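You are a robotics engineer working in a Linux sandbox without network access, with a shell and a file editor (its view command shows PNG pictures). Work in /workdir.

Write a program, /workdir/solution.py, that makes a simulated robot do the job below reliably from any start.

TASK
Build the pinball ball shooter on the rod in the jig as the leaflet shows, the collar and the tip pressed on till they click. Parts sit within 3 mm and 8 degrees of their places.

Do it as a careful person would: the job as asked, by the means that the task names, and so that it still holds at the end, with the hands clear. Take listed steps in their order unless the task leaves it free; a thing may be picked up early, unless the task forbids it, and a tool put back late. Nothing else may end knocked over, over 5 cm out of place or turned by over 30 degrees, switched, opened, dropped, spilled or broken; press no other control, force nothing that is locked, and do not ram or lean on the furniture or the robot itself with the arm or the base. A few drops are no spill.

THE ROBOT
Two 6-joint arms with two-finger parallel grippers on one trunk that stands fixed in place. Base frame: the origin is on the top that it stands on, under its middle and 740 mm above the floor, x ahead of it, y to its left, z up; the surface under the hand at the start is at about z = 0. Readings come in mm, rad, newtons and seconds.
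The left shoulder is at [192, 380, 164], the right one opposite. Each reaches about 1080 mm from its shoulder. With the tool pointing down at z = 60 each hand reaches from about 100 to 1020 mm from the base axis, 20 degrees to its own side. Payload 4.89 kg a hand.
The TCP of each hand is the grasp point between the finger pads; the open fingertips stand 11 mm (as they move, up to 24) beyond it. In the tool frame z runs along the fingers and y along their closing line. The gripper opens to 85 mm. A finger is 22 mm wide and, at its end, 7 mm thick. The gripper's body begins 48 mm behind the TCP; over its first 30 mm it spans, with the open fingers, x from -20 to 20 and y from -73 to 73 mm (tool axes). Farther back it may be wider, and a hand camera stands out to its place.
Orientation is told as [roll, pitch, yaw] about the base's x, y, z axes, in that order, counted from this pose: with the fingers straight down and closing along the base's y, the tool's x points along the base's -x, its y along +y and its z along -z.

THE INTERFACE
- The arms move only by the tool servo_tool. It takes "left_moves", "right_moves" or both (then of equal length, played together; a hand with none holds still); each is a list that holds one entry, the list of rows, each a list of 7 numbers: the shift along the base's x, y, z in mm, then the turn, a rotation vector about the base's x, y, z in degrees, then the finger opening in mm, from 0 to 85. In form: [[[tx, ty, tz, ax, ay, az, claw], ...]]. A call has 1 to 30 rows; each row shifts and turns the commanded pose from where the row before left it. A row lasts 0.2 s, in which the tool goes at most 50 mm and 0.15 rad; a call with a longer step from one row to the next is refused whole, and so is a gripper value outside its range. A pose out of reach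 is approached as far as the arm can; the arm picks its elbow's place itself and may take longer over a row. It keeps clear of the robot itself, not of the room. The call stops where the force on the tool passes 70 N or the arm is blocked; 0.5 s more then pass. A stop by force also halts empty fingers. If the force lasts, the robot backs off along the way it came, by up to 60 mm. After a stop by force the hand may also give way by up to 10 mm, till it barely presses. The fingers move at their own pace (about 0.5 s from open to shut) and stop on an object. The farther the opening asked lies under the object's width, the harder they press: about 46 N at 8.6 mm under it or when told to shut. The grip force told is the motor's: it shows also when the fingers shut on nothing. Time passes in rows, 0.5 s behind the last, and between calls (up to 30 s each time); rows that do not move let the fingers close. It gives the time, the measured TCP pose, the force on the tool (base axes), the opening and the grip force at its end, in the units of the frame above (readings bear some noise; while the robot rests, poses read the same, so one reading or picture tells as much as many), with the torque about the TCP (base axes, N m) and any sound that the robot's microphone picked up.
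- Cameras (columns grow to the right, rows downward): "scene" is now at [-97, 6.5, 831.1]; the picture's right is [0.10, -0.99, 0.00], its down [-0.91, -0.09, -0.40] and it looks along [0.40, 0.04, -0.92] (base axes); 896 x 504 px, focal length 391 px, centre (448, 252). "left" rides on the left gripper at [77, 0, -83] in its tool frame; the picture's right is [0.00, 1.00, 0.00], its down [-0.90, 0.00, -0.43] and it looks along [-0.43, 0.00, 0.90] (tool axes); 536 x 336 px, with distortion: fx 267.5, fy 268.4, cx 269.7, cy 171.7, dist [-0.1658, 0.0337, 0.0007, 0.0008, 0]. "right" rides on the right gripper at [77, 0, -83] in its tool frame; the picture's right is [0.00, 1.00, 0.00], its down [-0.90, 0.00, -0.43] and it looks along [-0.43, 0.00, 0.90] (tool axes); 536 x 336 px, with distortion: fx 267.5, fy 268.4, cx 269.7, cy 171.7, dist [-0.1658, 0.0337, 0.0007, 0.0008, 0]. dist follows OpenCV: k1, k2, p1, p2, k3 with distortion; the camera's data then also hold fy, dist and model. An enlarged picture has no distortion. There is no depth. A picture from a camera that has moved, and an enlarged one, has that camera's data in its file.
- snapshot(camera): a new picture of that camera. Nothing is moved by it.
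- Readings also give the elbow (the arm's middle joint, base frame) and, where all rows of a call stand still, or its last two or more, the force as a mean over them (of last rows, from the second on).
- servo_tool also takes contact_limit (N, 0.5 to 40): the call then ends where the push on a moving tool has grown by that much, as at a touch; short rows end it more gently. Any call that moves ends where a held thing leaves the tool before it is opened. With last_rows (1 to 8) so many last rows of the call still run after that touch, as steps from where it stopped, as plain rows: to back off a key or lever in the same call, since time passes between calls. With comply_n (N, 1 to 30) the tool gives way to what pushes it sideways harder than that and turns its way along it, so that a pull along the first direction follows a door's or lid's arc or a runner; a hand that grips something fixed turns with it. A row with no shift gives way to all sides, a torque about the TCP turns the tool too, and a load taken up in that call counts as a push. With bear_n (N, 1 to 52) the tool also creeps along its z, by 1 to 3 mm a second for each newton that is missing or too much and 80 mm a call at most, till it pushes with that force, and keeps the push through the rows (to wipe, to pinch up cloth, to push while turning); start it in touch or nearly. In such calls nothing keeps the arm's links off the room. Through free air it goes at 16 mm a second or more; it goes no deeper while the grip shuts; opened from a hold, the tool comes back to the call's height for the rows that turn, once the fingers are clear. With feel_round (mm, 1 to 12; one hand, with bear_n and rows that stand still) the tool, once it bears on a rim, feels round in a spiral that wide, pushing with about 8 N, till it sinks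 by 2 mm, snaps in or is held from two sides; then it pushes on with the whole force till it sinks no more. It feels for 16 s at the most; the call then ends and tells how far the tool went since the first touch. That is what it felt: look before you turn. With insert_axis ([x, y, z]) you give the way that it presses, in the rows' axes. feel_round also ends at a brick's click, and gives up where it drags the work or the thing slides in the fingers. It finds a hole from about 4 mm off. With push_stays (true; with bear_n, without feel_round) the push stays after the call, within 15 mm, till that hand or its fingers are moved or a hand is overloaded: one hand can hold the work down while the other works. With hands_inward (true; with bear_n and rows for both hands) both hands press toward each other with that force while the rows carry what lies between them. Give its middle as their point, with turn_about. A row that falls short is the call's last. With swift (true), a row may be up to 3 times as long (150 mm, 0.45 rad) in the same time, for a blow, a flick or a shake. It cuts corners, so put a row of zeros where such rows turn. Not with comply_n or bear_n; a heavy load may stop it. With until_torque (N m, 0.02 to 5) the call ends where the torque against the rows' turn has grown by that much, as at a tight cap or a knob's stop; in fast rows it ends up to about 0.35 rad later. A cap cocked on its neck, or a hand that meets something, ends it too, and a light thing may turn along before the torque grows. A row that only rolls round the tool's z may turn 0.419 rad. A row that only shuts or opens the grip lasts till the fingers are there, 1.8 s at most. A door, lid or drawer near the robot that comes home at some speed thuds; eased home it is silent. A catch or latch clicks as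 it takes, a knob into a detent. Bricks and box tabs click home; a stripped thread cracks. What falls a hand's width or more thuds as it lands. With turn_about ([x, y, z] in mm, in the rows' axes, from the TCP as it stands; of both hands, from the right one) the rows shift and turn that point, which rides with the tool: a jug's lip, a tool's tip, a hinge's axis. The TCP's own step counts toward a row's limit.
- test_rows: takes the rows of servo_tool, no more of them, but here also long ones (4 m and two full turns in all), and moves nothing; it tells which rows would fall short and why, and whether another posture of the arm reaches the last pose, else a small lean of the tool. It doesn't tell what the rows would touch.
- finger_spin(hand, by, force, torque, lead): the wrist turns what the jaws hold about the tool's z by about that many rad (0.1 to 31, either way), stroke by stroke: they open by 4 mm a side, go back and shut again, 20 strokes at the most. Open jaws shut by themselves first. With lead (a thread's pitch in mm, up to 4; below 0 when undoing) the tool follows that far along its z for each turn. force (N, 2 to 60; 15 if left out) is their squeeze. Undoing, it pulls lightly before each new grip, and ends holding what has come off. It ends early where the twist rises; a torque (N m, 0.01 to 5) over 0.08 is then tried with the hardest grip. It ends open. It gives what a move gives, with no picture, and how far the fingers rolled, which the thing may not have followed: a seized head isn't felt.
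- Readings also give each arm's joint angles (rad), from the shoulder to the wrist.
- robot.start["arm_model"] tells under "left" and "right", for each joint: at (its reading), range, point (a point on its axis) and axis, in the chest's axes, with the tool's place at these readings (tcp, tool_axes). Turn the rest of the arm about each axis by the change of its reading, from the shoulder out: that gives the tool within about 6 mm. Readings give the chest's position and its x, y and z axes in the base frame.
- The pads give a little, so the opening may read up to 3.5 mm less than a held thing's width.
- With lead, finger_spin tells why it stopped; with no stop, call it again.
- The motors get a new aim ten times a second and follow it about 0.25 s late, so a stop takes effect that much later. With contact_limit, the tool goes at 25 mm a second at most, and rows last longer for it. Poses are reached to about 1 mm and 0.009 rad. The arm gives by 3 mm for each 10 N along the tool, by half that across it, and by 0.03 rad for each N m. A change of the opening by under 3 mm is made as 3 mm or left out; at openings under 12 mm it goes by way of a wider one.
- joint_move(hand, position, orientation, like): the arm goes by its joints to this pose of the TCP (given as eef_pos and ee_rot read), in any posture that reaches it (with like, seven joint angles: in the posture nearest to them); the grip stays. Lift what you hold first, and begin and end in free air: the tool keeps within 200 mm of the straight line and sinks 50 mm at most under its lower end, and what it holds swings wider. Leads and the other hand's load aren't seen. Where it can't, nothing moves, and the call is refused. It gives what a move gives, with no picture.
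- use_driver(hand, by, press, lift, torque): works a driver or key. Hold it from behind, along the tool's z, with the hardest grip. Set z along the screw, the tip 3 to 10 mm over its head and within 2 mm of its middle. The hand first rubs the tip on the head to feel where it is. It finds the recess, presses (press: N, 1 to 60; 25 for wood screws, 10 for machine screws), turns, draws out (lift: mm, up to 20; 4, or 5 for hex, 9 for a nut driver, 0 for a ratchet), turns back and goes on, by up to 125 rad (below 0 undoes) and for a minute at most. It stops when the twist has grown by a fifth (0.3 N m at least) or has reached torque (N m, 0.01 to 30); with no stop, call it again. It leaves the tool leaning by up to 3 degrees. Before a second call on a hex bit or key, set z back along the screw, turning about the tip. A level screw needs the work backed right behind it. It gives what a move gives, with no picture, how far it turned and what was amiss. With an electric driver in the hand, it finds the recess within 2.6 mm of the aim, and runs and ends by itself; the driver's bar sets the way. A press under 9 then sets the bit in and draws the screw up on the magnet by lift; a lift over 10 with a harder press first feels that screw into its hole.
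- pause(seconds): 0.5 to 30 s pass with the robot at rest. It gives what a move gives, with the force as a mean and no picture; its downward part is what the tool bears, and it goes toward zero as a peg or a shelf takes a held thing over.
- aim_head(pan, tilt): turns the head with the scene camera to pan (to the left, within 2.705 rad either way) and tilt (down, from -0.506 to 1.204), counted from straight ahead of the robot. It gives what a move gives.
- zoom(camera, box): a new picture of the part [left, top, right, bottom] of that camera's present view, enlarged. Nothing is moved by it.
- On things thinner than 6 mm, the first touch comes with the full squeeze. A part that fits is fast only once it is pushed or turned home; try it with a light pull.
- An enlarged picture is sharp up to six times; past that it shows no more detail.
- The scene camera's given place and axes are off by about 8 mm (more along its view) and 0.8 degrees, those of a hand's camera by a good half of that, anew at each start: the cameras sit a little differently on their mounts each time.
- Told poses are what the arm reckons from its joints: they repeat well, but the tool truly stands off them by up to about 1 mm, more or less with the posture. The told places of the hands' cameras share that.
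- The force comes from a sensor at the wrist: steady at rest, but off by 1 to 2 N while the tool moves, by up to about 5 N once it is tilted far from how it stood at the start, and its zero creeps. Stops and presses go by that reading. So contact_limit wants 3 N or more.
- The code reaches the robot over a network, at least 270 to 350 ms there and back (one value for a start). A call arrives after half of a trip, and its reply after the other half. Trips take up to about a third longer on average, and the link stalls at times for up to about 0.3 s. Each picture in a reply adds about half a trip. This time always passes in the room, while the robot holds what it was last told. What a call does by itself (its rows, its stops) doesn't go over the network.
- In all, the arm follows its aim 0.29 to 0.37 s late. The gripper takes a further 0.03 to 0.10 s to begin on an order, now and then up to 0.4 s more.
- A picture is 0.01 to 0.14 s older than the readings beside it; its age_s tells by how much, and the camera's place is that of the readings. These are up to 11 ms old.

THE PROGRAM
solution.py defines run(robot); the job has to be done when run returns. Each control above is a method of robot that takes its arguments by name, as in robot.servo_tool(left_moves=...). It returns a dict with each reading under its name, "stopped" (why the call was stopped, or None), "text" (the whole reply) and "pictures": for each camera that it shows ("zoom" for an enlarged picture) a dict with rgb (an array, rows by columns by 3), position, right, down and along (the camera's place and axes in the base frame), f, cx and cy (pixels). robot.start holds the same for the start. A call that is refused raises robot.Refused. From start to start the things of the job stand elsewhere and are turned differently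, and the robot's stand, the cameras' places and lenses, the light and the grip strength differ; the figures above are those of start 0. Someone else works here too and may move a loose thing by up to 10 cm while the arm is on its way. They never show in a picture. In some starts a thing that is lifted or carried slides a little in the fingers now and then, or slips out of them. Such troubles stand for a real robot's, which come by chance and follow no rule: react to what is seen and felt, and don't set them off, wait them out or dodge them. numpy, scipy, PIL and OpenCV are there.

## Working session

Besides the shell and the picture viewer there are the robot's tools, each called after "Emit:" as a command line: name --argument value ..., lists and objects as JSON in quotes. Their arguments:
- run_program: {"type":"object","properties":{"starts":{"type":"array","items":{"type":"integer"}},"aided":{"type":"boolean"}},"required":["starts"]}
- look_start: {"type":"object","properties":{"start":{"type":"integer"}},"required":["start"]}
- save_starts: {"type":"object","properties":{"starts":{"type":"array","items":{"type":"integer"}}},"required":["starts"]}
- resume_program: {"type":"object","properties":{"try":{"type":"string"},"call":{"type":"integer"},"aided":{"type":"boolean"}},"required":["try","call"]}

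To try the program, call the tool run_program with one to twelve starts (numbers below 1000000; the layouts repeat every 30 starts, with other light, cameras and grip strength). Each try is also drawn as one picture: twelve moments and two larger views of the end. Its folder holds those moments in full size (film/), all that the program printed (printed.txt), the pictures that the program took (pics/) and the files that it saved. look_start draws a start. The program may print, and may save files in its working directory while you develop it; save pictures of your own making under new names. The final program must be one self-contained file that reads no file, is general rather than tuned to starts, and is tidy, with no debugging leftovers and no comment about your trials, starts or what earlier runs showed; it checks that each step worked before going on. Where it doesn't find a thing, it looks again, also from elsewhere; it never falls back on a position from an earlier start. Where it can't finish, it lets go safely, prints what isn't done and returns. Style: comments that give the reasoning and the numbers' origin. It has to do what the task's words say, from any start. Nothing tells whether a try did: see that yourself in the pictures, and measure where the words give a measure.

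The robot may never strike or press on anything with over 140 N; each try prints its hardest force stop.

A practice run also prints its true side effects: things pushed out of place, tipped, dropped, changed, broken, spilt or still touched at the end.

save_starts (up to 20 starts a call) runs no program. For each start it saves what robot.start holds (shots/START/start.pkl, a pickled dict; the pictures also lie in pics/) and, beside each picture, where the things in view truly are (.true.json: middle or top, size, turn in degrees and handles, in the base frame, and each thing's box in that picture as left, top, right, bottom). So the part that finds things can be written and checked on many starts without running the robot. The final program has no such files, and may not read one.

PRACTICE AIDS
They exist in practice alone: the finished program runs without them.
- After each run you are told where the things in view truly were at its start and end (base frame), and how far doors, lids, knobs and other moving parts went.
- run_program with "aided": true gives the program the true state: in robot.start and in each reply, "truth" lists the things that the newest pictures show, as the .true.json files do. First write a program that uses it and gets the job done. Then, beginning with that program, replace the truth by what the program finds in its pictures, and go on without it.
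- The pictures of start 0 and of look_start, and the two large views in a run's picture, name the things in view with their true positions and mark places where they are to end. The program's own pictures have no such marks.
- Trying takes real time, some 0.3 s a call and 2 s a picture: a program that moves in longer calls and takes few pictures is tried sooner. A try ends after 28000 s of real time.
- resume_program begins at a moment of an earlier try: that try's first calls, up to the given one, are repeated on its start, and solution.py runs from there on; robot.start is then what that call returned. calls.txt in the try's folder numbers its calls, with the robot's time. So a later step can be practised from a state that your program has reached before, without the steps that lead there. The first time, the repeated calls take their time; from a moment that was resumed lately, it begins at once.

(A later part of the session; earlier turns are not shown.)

```bash
cd /workdir && cat dev/p1_geom.py
```

```text
from collections import Counter
from dataclasses import dataclass

import cv2
import numpy as np
from scipy import ndimage, optimize
from scipy.spatial.transform import Rotation

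# --------------------------------------------------------------------------------------
# Geometry (mm and rad, base frame, unless a name or a comment says otherwise)
# --------------------------------------------------------------------------------------
UP = np.array([0.0, 0.0, 1.0])
TOOL_DOWN = np.diag([-1.0, 1.0, -1.0])      # the tool's axes at roll = pitch = yaw = 0
HANDS = ("right", "left")


def turn(vector):
    return Rotation.from_rotvec(vector).as_matrix()


def heading(angle):
    return np.array([np.cos(angle), np.sin(angle), 0.0])


def bearing(vector):
    return np.arctan2(vector[1], vector[0])


def unit(vector):
    return vector / np.linalg.norm(vector, axis=-1, keepdims=True)


def wrap(angle, period=2 * np.pi):
    return (angle + period / 2) % period - period / 2


def attitude(azimuth, lean):
    """Tool axes with the wrist leaning toward `azimuth` and the camera on the upper side.
    A negative lean tips the wrist the other way, with the camera underneath."""
    return turn(azimuth * UP) @ turn([0, lean, 0]) @ TOOL_DOWN


# --------------------------------------------------------------------------------------
# The arms. Link lengths and joint ranges are those of robot.start["arm_model"], whose
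# third joint is a dummy; the left arm is the mirror image of the right one.
# --------------------------------------------------------------------------------------
SHOULDER = np.array([60.0, -420.0, 164.0])
UPPER_ARM, FOREARM, SIDE_STEP, WRIST_STEP, HAND_LENGTH = 425.0, 392.0, 134.0, 100.0, 242.0
# Ranges less a reserve of about 0.1 rad; the elbow stays bent and the wrist off its singular pose.
JOINT_LOW = np.array([-2.87, -1.55, 0.25, -1.05, 0.25, -2.95])
JOINT_HIGH = np.array([2.87, 1.85, 2.76, 4.66, 2.87, 2.95])
MIRROR = {"right": np.array([1.0, 1.0, 1.0]), "left": np.array([1.0, -1.0, 1.0])}


def other(hand):
    return HANDS[hand == "right"]


def usable(joints):
    """Which postures are in range, with the wrist well out from the base's axis. Over that axis
    the smallest step of the tool would swing the whole arm round."""
    _, lift, elbow, pitch, _, _ = joints.T
    out = UPPER_ARM * np.sin(lift) + FOREARM * np.sin(lift + elbow) + WRIST_STEP * np.cos(lift + elbow - pitch)
    return np.all((joints > JOINT_LOW) & (joints < JOINT_HIGH), axis=1) & (out > 70)


def forward(hand, joints):
    """TCP, tool axes and the landmarks of the links for an (n, 6) array of joint angles."""
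    pan, lift, elbow, pitch, swing, roll = np.atleast_2d(joints).T[:, :, None]
    out = np.cos(pan) * [1, 0, 0] + np.sin(pan) * [0, 1, 0]
    side = np.cross(UP, out)
    at_elbow = SHOULDER + UPPER_ARM * (np.sin(lift) * out + np.cos(lift) * UP)
    at_wrist = at_elbow + FOREARM * (np.sin(lift + elbow) * out + np.cos(lift + elbow) * UP)
    dip = lift + elbow - pitch
    ahead = np.cos(dip) * out - np.sin(dip) * UP
    below = -np.sin(dip) * out - np.cos(dip) * UP
    z = np.sin(swing) * below + np.cos(swing) * side
    across = np.sin(swing) * side - np.cos(swing) * below
    x = np.sin(roll) * across - np.cos(roll) * ahead
    y = np.sin(roll) * ahead + np.cos(roll) * across
    tcp = at_wrist + SIDE_STEP * side + WRIST_STEP * ahead + HAND_LENGTH * z
    m = MIRROR[hand]
    axes = np.stack([x * m, y * m * m[1], z * m], axis=2)
    return tcp * m, axes, (SHOULDER * m + 0 * tcp, at_elbow * m, at_wrist * m, side * m, ahead * m)


def inverse(hand, tcp, axes):
    """Elbow-up joint angles, (n, 6), for n poses; rows of NaN where a pose is out of range."""
    m = MIRROR[hand]
    axes = np.reshape(axes, (-1, 3, 3))
    x, z = axes[:, :, 0] * m, axes[:, :, 2] * m
    hub = np.atleast_2d(tcp) * m - HAND_LENGTH * z - SHOULDER
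    x, z = np.broadcast_to(x, hub.shape), np.broadcast_to(z, hub.shape)

    def dot(a, b):
        return np.sum(a * b, axis=1)

    with np.errstate(invalid="ignore", divide="ignore"):
        pan = wrap(bearing(hub.T) - np.arcsin(SIDE_STEP / np.hypot(hub[:, 0], hub[:, 1])))
        out = np.stack([np.cos(pan), np.sin(pan), 0 * pan], axis=1)
        side = np.cross(UP, out)
        swing = np.arccos(dot(z, side))
        dip = np.arctan2(-dot(z, out), -z[:, 2])
        ahead = np.cos(dip)[:, None] * out - np.sin(dip)[:, None] * UP
        reach, rise = dot(hub - WRIST_STEP * ahead, out), hub[:, 2] - WRIST_STEP * ahead[:, 2]
        elbow = np.arccos((reach**2 + rise**2 - UPPER_ARM**2 - FOREARM**2) / (2 * UPPER_ARM * FOREARM))
        lift = np.arctan2(reach, rise) - np.arctan2(FOREARM * np.sin(elbow), UPPER_ARM + FOREARM * np.cos(elbow))
        roll = np.arctan2(dot(x, np.cross(ahead, z)), -dot(x, ahead))
        joints = np.stack([pan, lift, elbow, lift + elbow - dip, swing, roll], axis=1)
        joints[~usable(joints)] = np.nan
    return joints


def finger_reach(opening):
    """How far the fingertips stand beyond the TCP: 11 mm open, 24 mm shut, on the arc of
    their 57 mm parallel links."""
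    return np.sqrt(57.0**2 - (opening / 2 - 4.5) ** 2) - 32.5


def hand_bubbles(opening):
    """The hand as spheres in the tool frame, a row each: x, y, z, radius and the gap to keep.
    The sizes are read from pictures of the gripper and rounded up."""
    tip, half = finger_reach(opening), opening / 2
    both = (-1, 1)
    pads = [(7 * i, j * (half + 3.6), tip - 4, 4, 2) for i in both for j in both]
    fingers = [(4 * i, j * (half + 6.5), tip - back, 7.5, 2) for i in both for j in both for back in (13, 25, 37)]
    knuckle, heel = np.array([half + 27.5, tip - 49]), np.array([55 + 0.1 * opening, -65 - 0.3 * opening])
    outer = [(7 * i, j * y, z, 9, 3) for i in both for j in both for y, z in np.linspace(knuckle, heel, 4)]
    inner = [(0, j * y, z, 19, 3) for j in both for y, z in np.linspace([half + 8, tip - 56], [22, -86], 3)]
    palm = [(0, 0, -64, 18, 3), (0, 0, -118, 43, 5)]
    fittings = [(84, 0, -98, 21, 6), (55, 0, -114, 14, 6), (-43, 0, -95, 19, 3), (-43, 0, -110, 19, 3)]
    wrist = [(0, 0, -z, 45, 10) for z in (145, 178, 211, 244, 270)]
    return np.array(pads + fingers + outer + inner + palm + fittings + wrist)


def bubbles(hand, joints, opening):
    """A whole arm as spheres: centres (n, k, 3), radii and gaps, from the fingertips inward."""
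    tcp, axes, (shoulder, elbow, wrist, side, ahead) = forward(hand, joints)
    on_hand = hand_bubbles(opening)
    centres = [tcp[:, None] + on_hand[:, :3] @ axes.transpose(0, 2, 1)]
    radii, gaps = list(on_hand[:, 3]), list(on_hand[:, 4])
    links = ((wrist + SIDE_STEP * side - 25 * ahead, wrist + SIDE_STEP * side + 60 * ahead, 46, 3),
             (wrist - 20 * side, wrist + 90 * side, 46, 4),
             (wrist + 7 * side, elbow + 7 * side, 48, 9),
             (elbow + 10 * side, elbow + 155 * side, 66, 4),
             (elbow + 138 * side, shoulder + 138 * side, 56, 8),
             (shoulder + 150 * side, shoulder, 66, 4),
             (shoulder - 50 * UP, shoulder - 100 * UP, 68, 2))
    for a, b, radius, count in links:
        centres.append(a[:, None] + np.linspace(0, 1, count)[:, None] * (b - a)[:, None])
        radii += [radius] * count
        gaps += [14] * count
    return np.concatenate(centres, axis=1), np.array(radii), np.array(gaps)


# Ranges of spheres, in the order in which bubbles() lists them.
FINGERS, JAWS, BODY, GRIPPER = slice(0, 16), slice(0, 38), slice(38, 49), slice(0, 46)
HAND_AND_WRIST, LONG_LINKS, MOVING = slice(0, 56), slice(59, None), slice(0, -3)


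def spacing(points, centres):
    """Distances from points (..., n, 3) to centres (..., m, 3), as (..., n, m)."""
    square = (np.sum(points**2, -1)[..., None] + np.sum(centres**2, -1)[..., None, :]
              - 2 * points @ np.swapaxes(centres, -1, -2))
    return np.sqrt(np.maximum(square, 0))


# --------------------------------------------------------------------------------------
# The room, as named solids. A solid is a function that gives the distance of points.
# --------------------------------------------------------------------------------------
def capsule(a, b, radius):
    a, b = np.array(a, float), np.array(b, float)

    def distance(points):
        share = np.clip((points - a) @ (b - a) / ((b - a) @ (b - a) + 1e-9), 0, 1)
        return np.linalg.norm(points - a - share[..., None] * (b - a), axis=-1) - radius
    return distance


def slab(centre, size, yaw=0.0, rounding=0.0):
    """A box turned about z; `rounding` rounds its upright edges, up to a cylinder."""
    half, axes = np.array(size) / 2 - [rounding, rounding, 0], turn(yaw * UP)

    def distance(points):
        over = np.abs((points - centre) @ axes) - half
        flat = np.hypot(np.maximum(over[..., 0], 0), np.maximum(over[..., 1], 0)) - rounding
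        return np.hypot(np.maximum(flat, 0), np.maximum(over[..., 2], 0))
    return distance


def half_space(point, outward):
    return lambda points: (points - point) @ outward


def easel(foot, facing):
    """A leaflet: an A3 sheet that leans back on a stand, as a wedge. `foot` is the middle of
    its lower edge and `facing` the way from its front to its back."""
    axes = turn(facing * UP)

    def distance(points):
        deep, wide, high = np.moveaxis((points - foot) @ axes, -1, 0)
        profile = np.max([high * 0.45 - deep * 0.893, high - 265, deep - 193], axis=0)
        return np.hypot(np.maximum(profile, 0), np.maximum(np.abs(wide) - 210, 0))
    return distance


class Room:
    """What the arms have to keep clear of, and ways through it."""

    def __init__(self):
        # The robot's own trunk: a round foot, a plate on it and a mast that leans back.
        self.solids = {"table": half_space(np.zeros(3), UP),
                       "foot": slab([0, 0, 36], [104, 104, 72], rounding=52),
                       "plate": slab([-22, 0, 84], [196, 56, 26]),
                       "mast": capsule([0, 0, 95], [-150, 0, 750], 26),
                       "head": capsule([-150, -60, 830], [-150, 60, 830], 110)}
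        self.joints, self.parks = {}, {}
        self.random = np.random.default_rng(0)

    def idle_arm(self, hand, parked=False):
        """Spheres of the arm that isn't `hand`, where it is or where it would be parked."""
        centres, radii, _ = bubbles(other(hand), (self.parks if parked else self.joints)[other(hand)], 85)
        return centres[0], radii

    def clearances(self, hand, joints, opening, ignore=(), touch=(), parked=False):
        """The free distance round each moving sphere in each posture, and the gaps to keep.
        Solids in `ignore` don't count, those in `touch` may be as near the fingers as they like."""
        joints = np.atleast_2d(joints)
        valid = usable(joints)
        centres, radii, gaps = bubbles(hand, joints[valid], opening)
        moving = centres[:, MOVING]
        others, sizes = self.idle_arm(hand, parked)
        nearest = (spacing(moving, others) - sizes).min(axis=2)
        own = spacing(centres[:, GRIPPER], centres[:, LONG_LINKS]) - radii[LONG_LINKS] - 10
        nearest[:, GRIPPER] = np.minimum(nearest[:, GRIPPER], own.min(axis=2))
        for name, solid in self.solids.items():
            if name not in ignore:
                # The arms' bases stand in the unsurveyed ground, so only hands are kept out of it.
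                which = HAND_AND_WRIST if name.startswith("unseen") else slice(None)
                distance = solid(moving[:, which])
                if name in touch:
                    distance[:, FINGERS] = np.inf
                nearest[:, which] = np.minimum(nearest[:, which], distance)
        result = np.full((len(joints), moving.shape[1]), -999.0)
        result[valid] = nearest - radii[MOVING]
        return result, gaps[MOVING]

    def leeway(self, *arguments, **options):
        """For each posture the least clearance, as a multiple of the gap to keep: 1 is enough."""
        clearances, gaps = self.clearances(*arguments, **options)
        return (clearances / gaps).min(axis=1)

    def in_sight(self, hand, eyes, points, ignore=()):
        """Whether the straight lines from points to eyes pass all solids and the idle arm."""
        eyes, points = np.broadcast_arrays(np.atleast_2d(eyes), np.atleast_2d(points))
        samples = points[:, None] + np.linspace(0, 1, 36)[:, None] ** 1.5 * (eyes - points)[:, None]
        centres, radii = self.idle_arm(hand)
        clear = (spacing(samples, centres[BODY.start:]) - radii[BODY.start:]).min(axis=(1, 2)) > 0
        for name, solid in self.solids.items():
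            if name not in ("table", "block", "rod", *ignore) and not name.startswith("unseen"):
                clear &= solid(samples).min(axis=1) > 1
        return clear

    @staticmethod
    def between(a, b, step=0.02):
        count = int(np.abs(b - a).max() / step) + 2
        return a + np.linspace(0, 1, count)[:, None] * (b - a)

    def route(self, hand, goal, opening, load=0.0):
        """Postures that lead from where the arm is to `goal`, or None: straight in joint space if
        that is free, else by a detour. A held part stands out from the fingertips by `load`."""
        start = self.joints[hand]
        ends, gaps = self.clearances(hand, [start, goal], opening)

        def free(a, b, step=0.02):
            # Near a tight end a sphere may be as close to things as it is at that end.
            path = self.between(a, b, step)
            allowed = np.min([end - 1.5 + 100 * np.abs(path - pose).max(axis=1, keepdims=True)
                              for end, pose in zip(ends, (start, goal))], axis=0)
            return np.all(self.clearances(hand, path, opening)[0] >= np.minimum(allowed, wanted))

        def raised(joints, by):
            tcp, axes, _ = forward(hand, joints)
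            return inverse(hand, tcp + by * UP, axes)[0]

        # In transit the lagging arm cuts corners, so it keeps 35 mm, or 18 if there's no such way.
        for berth in (35.0, 18.0):
            wanted = np.full(len(gaps), berth)
            wanted[FINGERS] += load
            heights = [forward(hand, joints)[0][0, 2] for joints in (start, goal)]
            ways = [[]] + [[raised(start, max(top - heights[0], 0)), raised(goal, max(top - heights[1], 0))]
                           for top in (130, 200, 270, 340, 420)]
            for way in ways:
                way = [start, *way, goal]
                if not np.isnan(way).any() and all(free(a, b) for a, b in zip(way, way[1:])):
                    return way
            # Random stations round the direct way, with the arm drawn in or raised.
            stations = start + self.random.uniform(0, 1, (600, 6)) * (goal - start)
            stations += self.random.normal([0, -0.2, -0.2, -0.4, 0, 0], 0.4, (600, 6))
            stations = stations[np.all(self.clearances(hand, stations, opening)[0] > wanted, axis=1)]
            stations = sorted(stations, key=lambda s: np.linalg.norm(s - start) + np.linalg.norm(s - goal))
            heads = [[start]] + [way for way in ([start, raised(start, by)] for by in (80, 200))
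                                 if not np.isnan(way).any() and free(*way)]
            tails = [[goal]] + [way for way in ([raised(goal, by), goal] for by in (80, 200))
                                if not np.isnan(way).any() and free(*way)]
            for station in stations[:60]:
                head = next((w for w in heads if free(w[-1], station, 0.1) and free(w[-1], station)), None)
                tail = head and next((w for w in tails if free(station, w[0], 0.1) and free(station, w[0])), None)
                if tail:
                    return head + [station] + tail
        return None
```

```bash
cd /workdir && cat dev/p2_plan.py
```

```text
# --------------------------------------------------------------------------------------
# The parts. Sizes are measured in enlarged pictures; the seats follow from stacking the
# parts, in the leaflet's order, on the knob that stands out of the jig.
# --------------------------------------------------------------------------------------
ROD_TOP, KNOB_TOP, JIG_SIZE = 196.0, 32.0, np.array([70.0, 110.0, 28.0])
BLOCK_SIZE = np.array([150.0, 60.0, 10.0])      # the board on whose peg the long spring waits
FLANGE = np.array([56.0, 44.0, 5.0])


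@dataclass(frozen=True)
class Part:
    name: str
    radius: float           # where it is gripped
    length: float
    seat: float             # height of its lower face in the finished shooter
    grip_height: float      # of the fingers' lowest corner over that face
    play: float             # how far off the rod's axis it still slips on
    clicks: bool = False


SHORT_SPRING = Part("short spring", 9.0, 19.0, 32.0, 3.0, 2.4)
HOUSING = Part("housing", 9.25, 45.0, 51.0, 22.0, 3.0)
LONG_SPRING = Part("long spring", 7.0, 67.0, 96.0, 30.0, 2.2)
COLLAR = Part("collar", 9.0, 10.0, 164.0, 1.7, 1.7, clicks=True)
TIP = Part("tip", 8.0, 22.0, 180.5, 3.0, 1.7, clicks=True)
PARTS = (SHORT_SPRING, HOUSING, LONG_SPRING, COLLAR, TIP)


@dataclass
class Pose:
    """A frame. A part's origin is the middle of its lower face, its z its own axis and its x,
    for the housing, the flange's length."""
    at: np.ndarray
    axes: np.ndarray

    def __matmul__(self, other):
        return Pose(self.at + self.axes @ other.at, self.axes @ other.axes)

    def inverted(self):
        return Pose(-self.axes.T @ self.at, self.axes.T)

    def place(self, points):
        return self.at + np.asarray(points, float) @ self.axes.T

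    def shifted(self, by):
        return Pose(self.at + by, self.axes)

    @property
    def upright(self):
        return self.axes[2, 2] > 0.9


def standing(at, yaw=0.0):
    return Pose(np.array(at, float), turn(yaw * UP))


def lying(part, middle, yaw):
    """A part on its side, with its upper end toward `yaw`."""
    return Pose(middle - part.length / 2 * heading(yaw), turn(yaw * UP) @ turn([0, np.pi / 2, 0]))


def middle_of(part, pose):
    return pose.place(part.length / 2 * UP)


def solid_of(part, pose):
    if not pose.upright:
        inset = 0.6 * part.radius
        return capsule(pose.place(inset * UP), pose.place((part.length - inset) * UP), part.radius + 1)
    body = slab(middle_of(part, pose), [2 * part.radius] * 2 + [part.length], rounding=part.radius)
    if part is not HOUSING:
        return body
    flange = slab(pose.place(FLANGE[2] / 2 * UP), FLANGE + [0, 0, 4], bearing(pose.axes[:, 0]), rounding=8)
    return lambda points: np.minimum(body(points), flange(points))


# --------------------------------------------------------------------------------------
# Choosing a grip. With the tool leaning by 40 degrees the hand camera looks straight down
# the held part's bore, and the rod passes the palm, so that a part can be led down to its
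# seat. Other leans are taken as the room demands. A part that lies on its side is gripped
# from above and turned upright by tipping the whole hand.
# --------------------------------------------------------------------------------------
CAMERA_AT = np.array([77.0, 0.0, -83.0])
CAMERA_AXES = Rotation.from_matrix(np.array([[0, 1, 0], [-0.903, 0, -0.43], [-0.43, 0, 0.903]]).T).as_matrix()
PAD_HALF_WIDTH = 11.0
AZIMUTHS = np.radians(np.arange(0, 360, 7.5))
SIDE_ROOM = (8.0, 5.0, 3.0)     # per finger while it comes down beside a part; less in a tight spot


@dataclass
class Grip:
    hand: str
    tool: Pose          # the tool's pose as the fingers shut
    width: float        # of the part between the pads
    opening: float      # on the way down
    cost: float
    goal: Pose = None   # the part's pose where it is to be let go, for a move across the table


def grip_poses(part, pose, to_rod):
    """Tool poses that would hold the part: a list of (pose, width, cost)."""
    found = []
    if pose.upright:
        tip = finger_reach(2 * part.radius)
        for degrees in (40, 32, 48, 24, 12, 0) if to_rod else (30, 15, 0, -15, -30, 45):
            lean = np.radians(degrees)
            # The part's axis runs through the pad's lowest corner, or its end when upright.
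            x = -(PAD_HALF_WIDTH - 1) * np.clip(degrees / 40, -1, 1)
            height = part.grip_height + (PAD_HALF_WIDTH - abs(x)) * abs(np.sin(lean))
            for azimuth in AZIMUTHS:
                axes = attitude(azimuth, lean)
                found.append((Pose(pose.place(height * UP) - axes @ [x, 0, tip], axes), 2 * part.radius,
                              abs(degrees - (40 if to_rod else 30)) / 30))
        return found
    middle, way = middle_of(part, pose), bearing(pose.axes[:, 2])
    # (azimuth, width, cost): across the body with the camera at the upper end, as the rod needs
    # it; for a mere move also the other way round, or by the two end faces.
    holds = [(way + np.pi, 2 * part.radius, 0.0)]
    if not to_rod:
        holds += [(way, 2 * part.radius, 0.0)]
        holds += [(way + side * np.pi / 2, part.length, 0.5) for side in (-1, 1) if part is TIP]
    for azimuth, width, extra in holds:
        for degrees in range(-36, 13 if to_rod else 49, 12):
            lean = np.radians(degrees)
            axes = attitude(azimuth, lean)
            # The lowest corner passes 1.7 mm over the table, and the stretch of the pad that is
            # level with the part's axis is centred on the part.
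            corner = np.array([-PAD_HALF_WIDTH * np.copysign(1, lean), 0, finger_reach(width)])
            depth = part.radius - 1.7
            toward_wrist = depth * abs(np.tan(lean))
            away = min(depth / max(abs(np.tan(lean)), 1e-6), (2 * PAD_HALF_WIDTH - depth * abs(np.sin(lean))) / np.cos(lean))
            shift = np.copysign(1, lean) * (away - toward_wrist) / 2 * heading(azimuth)
            found.append((Pose(middle - depth * UP + shift - axes @ corner, axes), width,
                          extra + abs(degrees - (-24 if to_rod else 0)) / 60))
    return found


def hover_height(part, pose):
    """How far over its gripping pose the hand waits: the fingertips clear the part by 25 mm."""
    return 25 + (part.length - part.grip_height if pose.upright else 2 * part.radius)


def lowest_on_rod(part, held):
    """The lowest height to which the hand can lead the part (`held` is its pose in the tool
    frame) before the rod's top comes too near the palm or the camera."""
    spheres = hand_bubbles(2 * part.radius)[BODY]
    x, y, z = held.inverted().place(spheres[:, :3]).T
    room = (spheres[:, 3] + spheres[:, 4] + 4) ** 2 - x**2 - y**2
    return max([part.seat, *(ROD_TOP - z + np.sqrt(np.abs(room)))[room > 0]])


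class Planner:
    def __init__(self, room, jig):
        self.room, self.jig = room, jig     # the jig's x points at the leaflet, its y along its length

    def column(self, hand, tools, rises, opening, ignore=(), touch=()):
        """Leeway (at most 3) of each tool pose when it is raised by each of `rises`."""
        at, axes = np.array([t.at for t in tools]), np.array([t.axes for t in tools])
        least = np.full(len(tools), 3.0)
        for rise in rises:
            alive = least >= 1
            if alive.any():
                joints = inverse(hand, at[alive] + rise * UP, axes[alive])
                least[alive] = np.minimum(least[alive], self.room.leeway(hand, joints, opening, ignore, touch, True))
        return least

    def travel_cost(self, hand, tools, start=None):
        joints = inverse(hand, np.array([t.at for t in tools]), np.array([t.axes for t in tools]))
        start = self.room.joints[hand] if start is None else start
        return 0.08 * np.nan_to_num(np.linalg.norm(joints - start, axis=1), nan=99)

    def on_table(self, hand, part, pose, tools, opening):
        """Leeway of the fingers' way down beside a part that rests at `pose`."""
        support = ("table", "block") if middle_of(part, pose)[2] > (
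            part.length / 2 if pose.upright else part.radius) + 5 else ("table",)
        rises = np.linspace(0, hover_height(part, pose) + 15, 5)
        return self.column(hand, tools, rises, opening, (part.name,), support)

    def grips(self, part, pose, to_rod, hands):
        """The grips that the room allows, the best first."""
        result = []
        candidates = grip_poses(part, pose, to_rod)
        for hand in hands:
            for width in {c[1] for c in candidates}:
                rest = [c for c in candidates if c[1] == width]
                for tightness, side_room in enumerate(SIDE_ROOM):
                    if not rest:
                        break
                    tools = [c[0] for c in rest]
                    leeway = self.on_table(hand, part, pose, tools, width + 2 * side_room)
                    costs = self.travel_cost(hand, tools) + 0.4 * (3 - leeway) + 0.5 * tightness
                    result += [Grip(hand, c[0], width, width + 2 * side_room, c[2] + cost)
                               for c, gap, cost in zip(rest, leeway, costs) if gap >= 1]
                    rest = [c for c, gap in zip(rest, leeway) if -4 < gap < 1]
        return sorted(result, key=lambda grip: grip.cost)

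    def onto_rod(self, hand, part, held, start=None):
        """The part's best pose at the rod's top for this hold, and its cost; or None."""
        along_jig = bearing(self.jig.axes[:, 1])
        spins = [along_jig, along_jig + np.pi] if part is HOUSING else AZIMUTHS
        poses = [standing(self.jig.place(ROD_TOP * UP), spin) for spin in spins]
        tools = [pose @ held.inverted() for pose in poses]
        rises = np.linspace(45, lowest_on_rod(part, held) - ROD_TOP, 5)
        leeway = self.column(hand, tools, rises, 2 * part.radius + 16, ("rod", "stack", part.name))
        costs = self.travel_cost(hand, tools, start) + 0.4 * (3 - leeway) + 99 * (leeway < 1)
        best = np.argmin(costs)
        return (poses[best], costs[best]) if leeway[best] >= 1 else None

    def straight_to_rod(self, part, pose, hands, most_fall):
        best, tried = None, Counter()
        for grip in self.grips(part, pose, True, hands):
            held = grip.tool.inverted() @ pose
            fall = lowest_on_rod(part, held) - part.seat
            kind = (grip.hand, round(held.axes[2, 2], 2))
            if best and grip.cost > best.cost:
                break
            # Round parts in the same hold have the same ways onto the rod, so two tries tell.
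            if fall > most_fall or tried[kind] >= (12 if part is HOUSING else 2):
                continue
            tried[kind] += 1
            way = self.onto_rod(grip.hand, part, held, inverse(grip.hand, grip.tool.at, grip.tool.axes)[0])
            if way and (best is None or grip.cost + way[1] < best.cost):
                grip.cost += way[1]
                best = grip
        return best

    def by_way_of_table(self, part, pose, hands, most_fall):
        """A grip with which the part is first moved to an open spot, from where it can go on."""
        grips = self.grips(part, pose, False, hands)[:40]
        middle = middle_of(part, pose)
        height = part.length / 2 if pose.upright else part.radius
        spots = self.jig.place([(x, y, height) for x in range(-160, 101, 40) for y in range(-320, 321, 40)])
        free = np.min([solid(spots * [1, 1, 0] + z * UP) for name, solid in self.room.solids.items()
                       for z in (10, 90) if name not in ("table", part.name)], axis=0)
        spots, free = spots[free > 55], free[free > 55]
        order = np.argsort(np.linalg.norm(spots - middle, axis=1) - 3 * np.minimum(free, 110))
        spins = np.radians([0, 45, -45, 90, -90, 135, -135, 180])
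        for spot in spots[order[:30]] if grips else ():
            for spin in spins:
                axes = turn(spin * UP) @ pose.axes
                goal = Pose(spot - axes @ (part.length / 2 * UP), axes)
                for hand in hands:
                    own = [grip for grip in grips if grip.hand == hand]
                    if not own:
                        continue
                    leeway = self.on_table(hand, part, goal, [goal @ pose.inverted() @ g.tool for g in own], 40)
                    usable = [grip for grip, gap in zip(own, leeway) if gap >= 1.5]
                    onward = usable and self.straight_to_rod(part, goal, hands, most_fall)
                    if onward and onward.cost < 1.6:
                        usable[0].goal = goal
                        return usable[0]
        return None

    def plan(self, part, pose, hands):
        """A spring may slide the last 60 mm by itself, which is less than a hand's width. Only
        if no move across the table helps is a longer slide accepted."""
        return (self.straight_to_rod(part, pose, hands, 60) or self.by_way_of_table(part, pose, hands, 60)
                or self.straight_to_rod(part, pose, hands, ROD_TOP))

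    def choose_parks(self):
        """For each arm a folded posture that keeps its shoulder and hand far from the work."""
        work = self.jig.place([(x, y, 200) for x in (-120, 100) for y in (-250, 0, 250)])
        for hand in HANDS:
            pans = np.linspace(JOINT_LOW[0] + 0.1, JOINT_HIGH[0] - 0.1, 29)
            options = np.array([[pan, *FOLDED] for pan in pans])
            centres, radii, _ = bubbles(hand, options, 85)
            distance = (spacing(centres, work) - radii[:, None]).min(axis=1)
            merit = np.minimum(distance, 300).mean(axis=1) - 6 * np.abs(pans - self.room.joints[hand][0])
            free = self.room.clearances(hand, options, 85)[0].min(axis=1) > 35
            self.room.parks[hand] = self.room.joints[hand]
            for index in np.argsort(-merit):
                if free[index] and self.room.route(hand, options[index], 85):
                    self.room.parks[hand] = options[index]
                    break


FOLDED = (-0.15, 0.5, 0.35, np.pi / 2, 0.0)     # the joints after the first: upright, hand down


def furnish(room, jig):
    """What follows from the jig's place. The table is 800 mm deep, with the jig 480 mm from
    the wall; beyond the surveyed width there may be other work as tall as a leaflet."""
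    facing = bearing(jig.axes[:, 0])
    room.solids["jig"] = slab(jig.place(JIG_SIZE[2] / 2 * UP), JIG_SIZE + [0, 0, 2], facing)
    room.solids["rod"] = capsule(jig.at, jig.place(ROD_TOP * UP), 6)
    room.solids["wall"] = half_space(jig.place([465, 0, 0]), -jig.axes[:, 0])
    for side in (-1, 1):
        room.solids[f"unseen {side}"] = slab(jig.place([0, side * 940, 0]), [1000, 1000, 70], facing)
        room.solids[f"unseen {side} far"] = slab(jig.place([0, side * 1070, 0]), [1000, 1000, 170], facing)
        room.solids[f"unseen {side} back"] = slab(jig.place([630, side * 980, 0]), [1000, 1000, 550], facing)
```

```bash
cd /workdir && cat dev/p3_motion.py dev/p4_view.py
```

```text
# --------------------------------------------------------------------------------------
# Moving the arms
# --------------------------------------------------------------------------------------
class Setback(Exception):
    """A step went wrong in a way that a fresh look and another try may mend."""


def step_between(a, b):
    return np.r_[b.at - a.at, Rotation.from_matrix(b.axes @ a.axes.T).as_rotvec(degrees=True)]


def stride(step):
    """A step's length, with the turn counted so that a row's two limits (50 mm, 0.15 rad) agree."""
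    return max(np.linalg.norm(step[:3]), 5.9 * np.linalg.norm(step[3:]))


class Arms:
    REST = np.zeros(6)

    def __init__(self, robot, room):
        self.robot, self.room, self.readings = robot, room, {}
        self.claw = dict.fromkeys(HANDS, 85.0)      # the opening that each hand was last told
        self.clicks = 0
        self.note(robot.start)

    def note(self, reply):
        self.readings.update(reply)
        self.clicks += sum(line.startswith("heard") and ("snap" in line or "click" in line)
                           for line in reply["text"].splitlines())
        for hand in HANDS:
            self.room.joints[hand] = np.delete(self.readings[f"{hand}_joint angles"], 2)

    def tool(self, hand):
        return Pose(np.array(self.readings[f"{hand}_eef_pos"], float),
                    Rotation.from_euler("xyz", self.readings[f"{hand}_ee_rot"]).as_matrix() @ TOOL_DOWN)

    def force(self, hand):
        return np.array(self.readings[f"{hand}_wrist_force"], float)

    def opening(self, hand):
        return self.readings[f"{hand}_opening"]

    def play(self, hand, steps, **options):
        """Runs the steps, a row each. True if a touch that was asked for ended them."""
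        for first in range(0, len(steps), 30):
            rows = [[*map(float, step), float(self.claw[hand])] for step in steps[first:first + 30]]
            try:
                reply = self.robot.servo_tool(**{f"{hand}_moves": [rows]}, **options)
            except self.robot.Refused as refusal:
                raise Setback(f"a move was refused: {refusal}") from refusal
            self.note(reply)
            if reply["stopped"]:
                if "as was asked" in reply["text"]:
                    return True
                raise Setback(f"a move was stopped: {reply['stopped']}")
        return False

    def line(self, hand, goal, pace=30.0, **options):
        """Straight to a tool pose, at `pace` mm a row. Steps count from the measured pose, so
        the half millimetre by which the arm falls short doesn't add up."""
        step = step_between(self.tool(hand), goal)
        count = max(int(np.ceil(stride(step) / pace)), 1)
        return self.play(hand, [step / count] * count + [self.REST], **options)

    def shift(self, hand, by, pace=30.0, **options):
        return self.line(hand, self.tool(hand).shifted(by), pace, **options)

    def fingers(self, hand, opening):
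        self.claw[hand] = opening
        self.play(hand, [self.REST])
        return self.opening(hand)

    def go(self, hand, goal, load=0.0):
        """To a posture, round whatever is in the way; slowly where things are near."""
        opening = max(self.claw[hand], self.opening(hand))
        way = self.room.route(hand, goal, opening, load)
        if way is None:
            raise Setback("there is no free way for the arm")
        steps, last = [], self.tool(hand)
        for a, b in zip(way, way[1:]):
            path = self.room.between(a, b, 0.008)
            poses = [Pose(*pose) for pose in zip(*forward(hand, path)[:2])]
            paces = np.clip(self.room.clearances(hand, path, opening)[0].min(axis=1), 20, 45)
            for pose, after, pace in zip(poses, poses[1:] + [None], paces):
                if after is None or stride(step_between(last, after)) > pace:
                    steps.append(step_between(last, pose))
                    last = pose
            steps.append(self.REST)
        self.play(hand, steps)
        if stride(step_between(self.tool(hand), last)) > 15:
            raise Setback("the arm didn't get where it was sent")

    def reach(self, hand, tool, load=0.0):
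        self.go(hand, inverse(hand, tool.at, tool.axes)[0], load)


# --------------------------------------------------------------------------------------
# Taking pictures. Only the hand cameras are used: they can go where the view is free, and
# their mounting error can be measured against the jig.
# --------------------------------------------------------------------------------------
SURVEY_RAY = np.array([0.0, -0.17, 0.985])      # camera axes: 10 degrees up, clear of the fingers
CENTRE_RAY = np.array([0.0, 0.0, 1.0])


def told_pose(picture):
    return Pose(np.array(picture["position"], float),
                Rotation.from_matrix(np.array([picture[key] for key in ("right", "down", "along")]).T).as_matrix())


class View:
    """An enlarged (hence undistorted) picture. Pixels are complex numbers, column + i row."""

    def __init__(self, picture, tool, mount, opening):
        self.rgb = np.asarray(picture["rgb"], np.float32)
        self.tool, self.camera, self.opening = tool, tool @ mount, opening
        self.focal, self.centre = picture["f"], complex(picture["cx"] - 0.5, picture["cy"] - 0.5)

    def project(self, points):
        x, y, depth = np.moveaxis((points - self.camera.at) @ self.camera.axes, -1, 0)
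        return self.centre + self.focal * (x + 1j * y) / np.maximum(depth, 1)

    def inside(self, pixels, margin=0):
        rows, columns = self.rgb.shape[:2]
        return ((pixels.real >= margin) & (pixels.real < columns - 1 - margin)
                & (pixels.imag >= margin) & (pixels.imag < rows - 1 - margin))

    def scale(self, point):
        """Pixels per mm at a point."""
        return self.focal / ((point - self.camera.at) @ self.camera.axes[:, 2])


class Eyes:
    def __init__(self, robot, arms):
        self.robot, self.arms, self.room = robot, arms, arms.room
        self.lenses = {hand: robot.start["pictures"][hand] for hand in HANDS}
        self.mounts = {hand: arms.tool(hand).inverted() @ told_pose(self.lenses[hand]) for hand in HANDS}

    def camera(self, hand):
        return self.arms.tool(hand) @ self.mounts[hand]

    def picture(self, hand, point=None, height=None):
        """Enlarged so that `height` mm round the point fill the picture; without one, all of it."""
        lens = self.lenses[hand]
        size = np.array(lens["rgb"].shape[1::-1], float)
        middle, half = size / 2, size / 2
        if point is not None:
            x, y, depth = self.camera(hand).inverted().place(point)
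            square = (x * x + y * y) / depth**2
            bend = 1 + lens["dist"][0] * square + lens["dist"][1] * square**2
            half = half * np.clip(lens["f"] * height / depth / size[1], 1 / 6, 1)
            middle = np.clip([lens["cx"], lens["cy"]] + lens["f"] * bend * np.array([x, y]) / depth, half, size - half)
        reply = self.robot.zoom(camera=hand, box=[float(edge) for edge in (*(middle - half), *(middle + half))])
        return View(reply["pictures"]["zoom"], self.arms.tool(hand), self.mounts[hand], self.arms.opening(hand))

    def viewpoints(self, hand, point, distance, slants, ray=CENTRE_RAY, ignore=()):
        """Free postures that see the point along `ray`, slanted by so many degrees from straight
        above (either way). Earlier slants and nearer postures come first."""
        ray = CAMERA_AXES @ ray
        plumb = np.arctan2(-ray[0], ray[2])
        options = [(attitude(azimuth, plumb + np.radians(sign * slant)), rank) for rank, slant in enumerate(slants)
                   for sign in ((1, -1) if slant else (1,)) for azimuth in AZIMUTHS[::2]]
        axes, ranks = map(np.array, zip(*options))
        eyes = point - distance * axes @ ray
        joints = inverse(hand, eyes - axes @ self.mounts[hand].at, axes)
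        free = self.room.clearances(hand, joints, 85)[0].min(axis=1) > 25
        free[free] = self.room.in_sight(hand, eyes[free], point, ignore)
        costs = np.linalg.norm(joints[free] - self.room.joints[hand], axis=1) + 2 * ranks[free]
        return joints[free][np.argsort(costs)]

    def go_to_any(self, hand, postures):
        for posture in postures[:4]:
            if self.room.route(hand, posture, 85):
                self.arms.claw[hand] = 85
                self.arms.go(hand, posture)
                return True
        return False

    def look(self, hand, point, height, distance, slants, ray=CENTRE_RAY, ignore=()):
        """A picture of the point from the nearest viewpoint, or None if there is none."""
        if self.go_to_any(hand, self.viewpoints(hand, point, distance, slants, ray, ignore)):
            return self.picture(hand, point, height)
        return None
```

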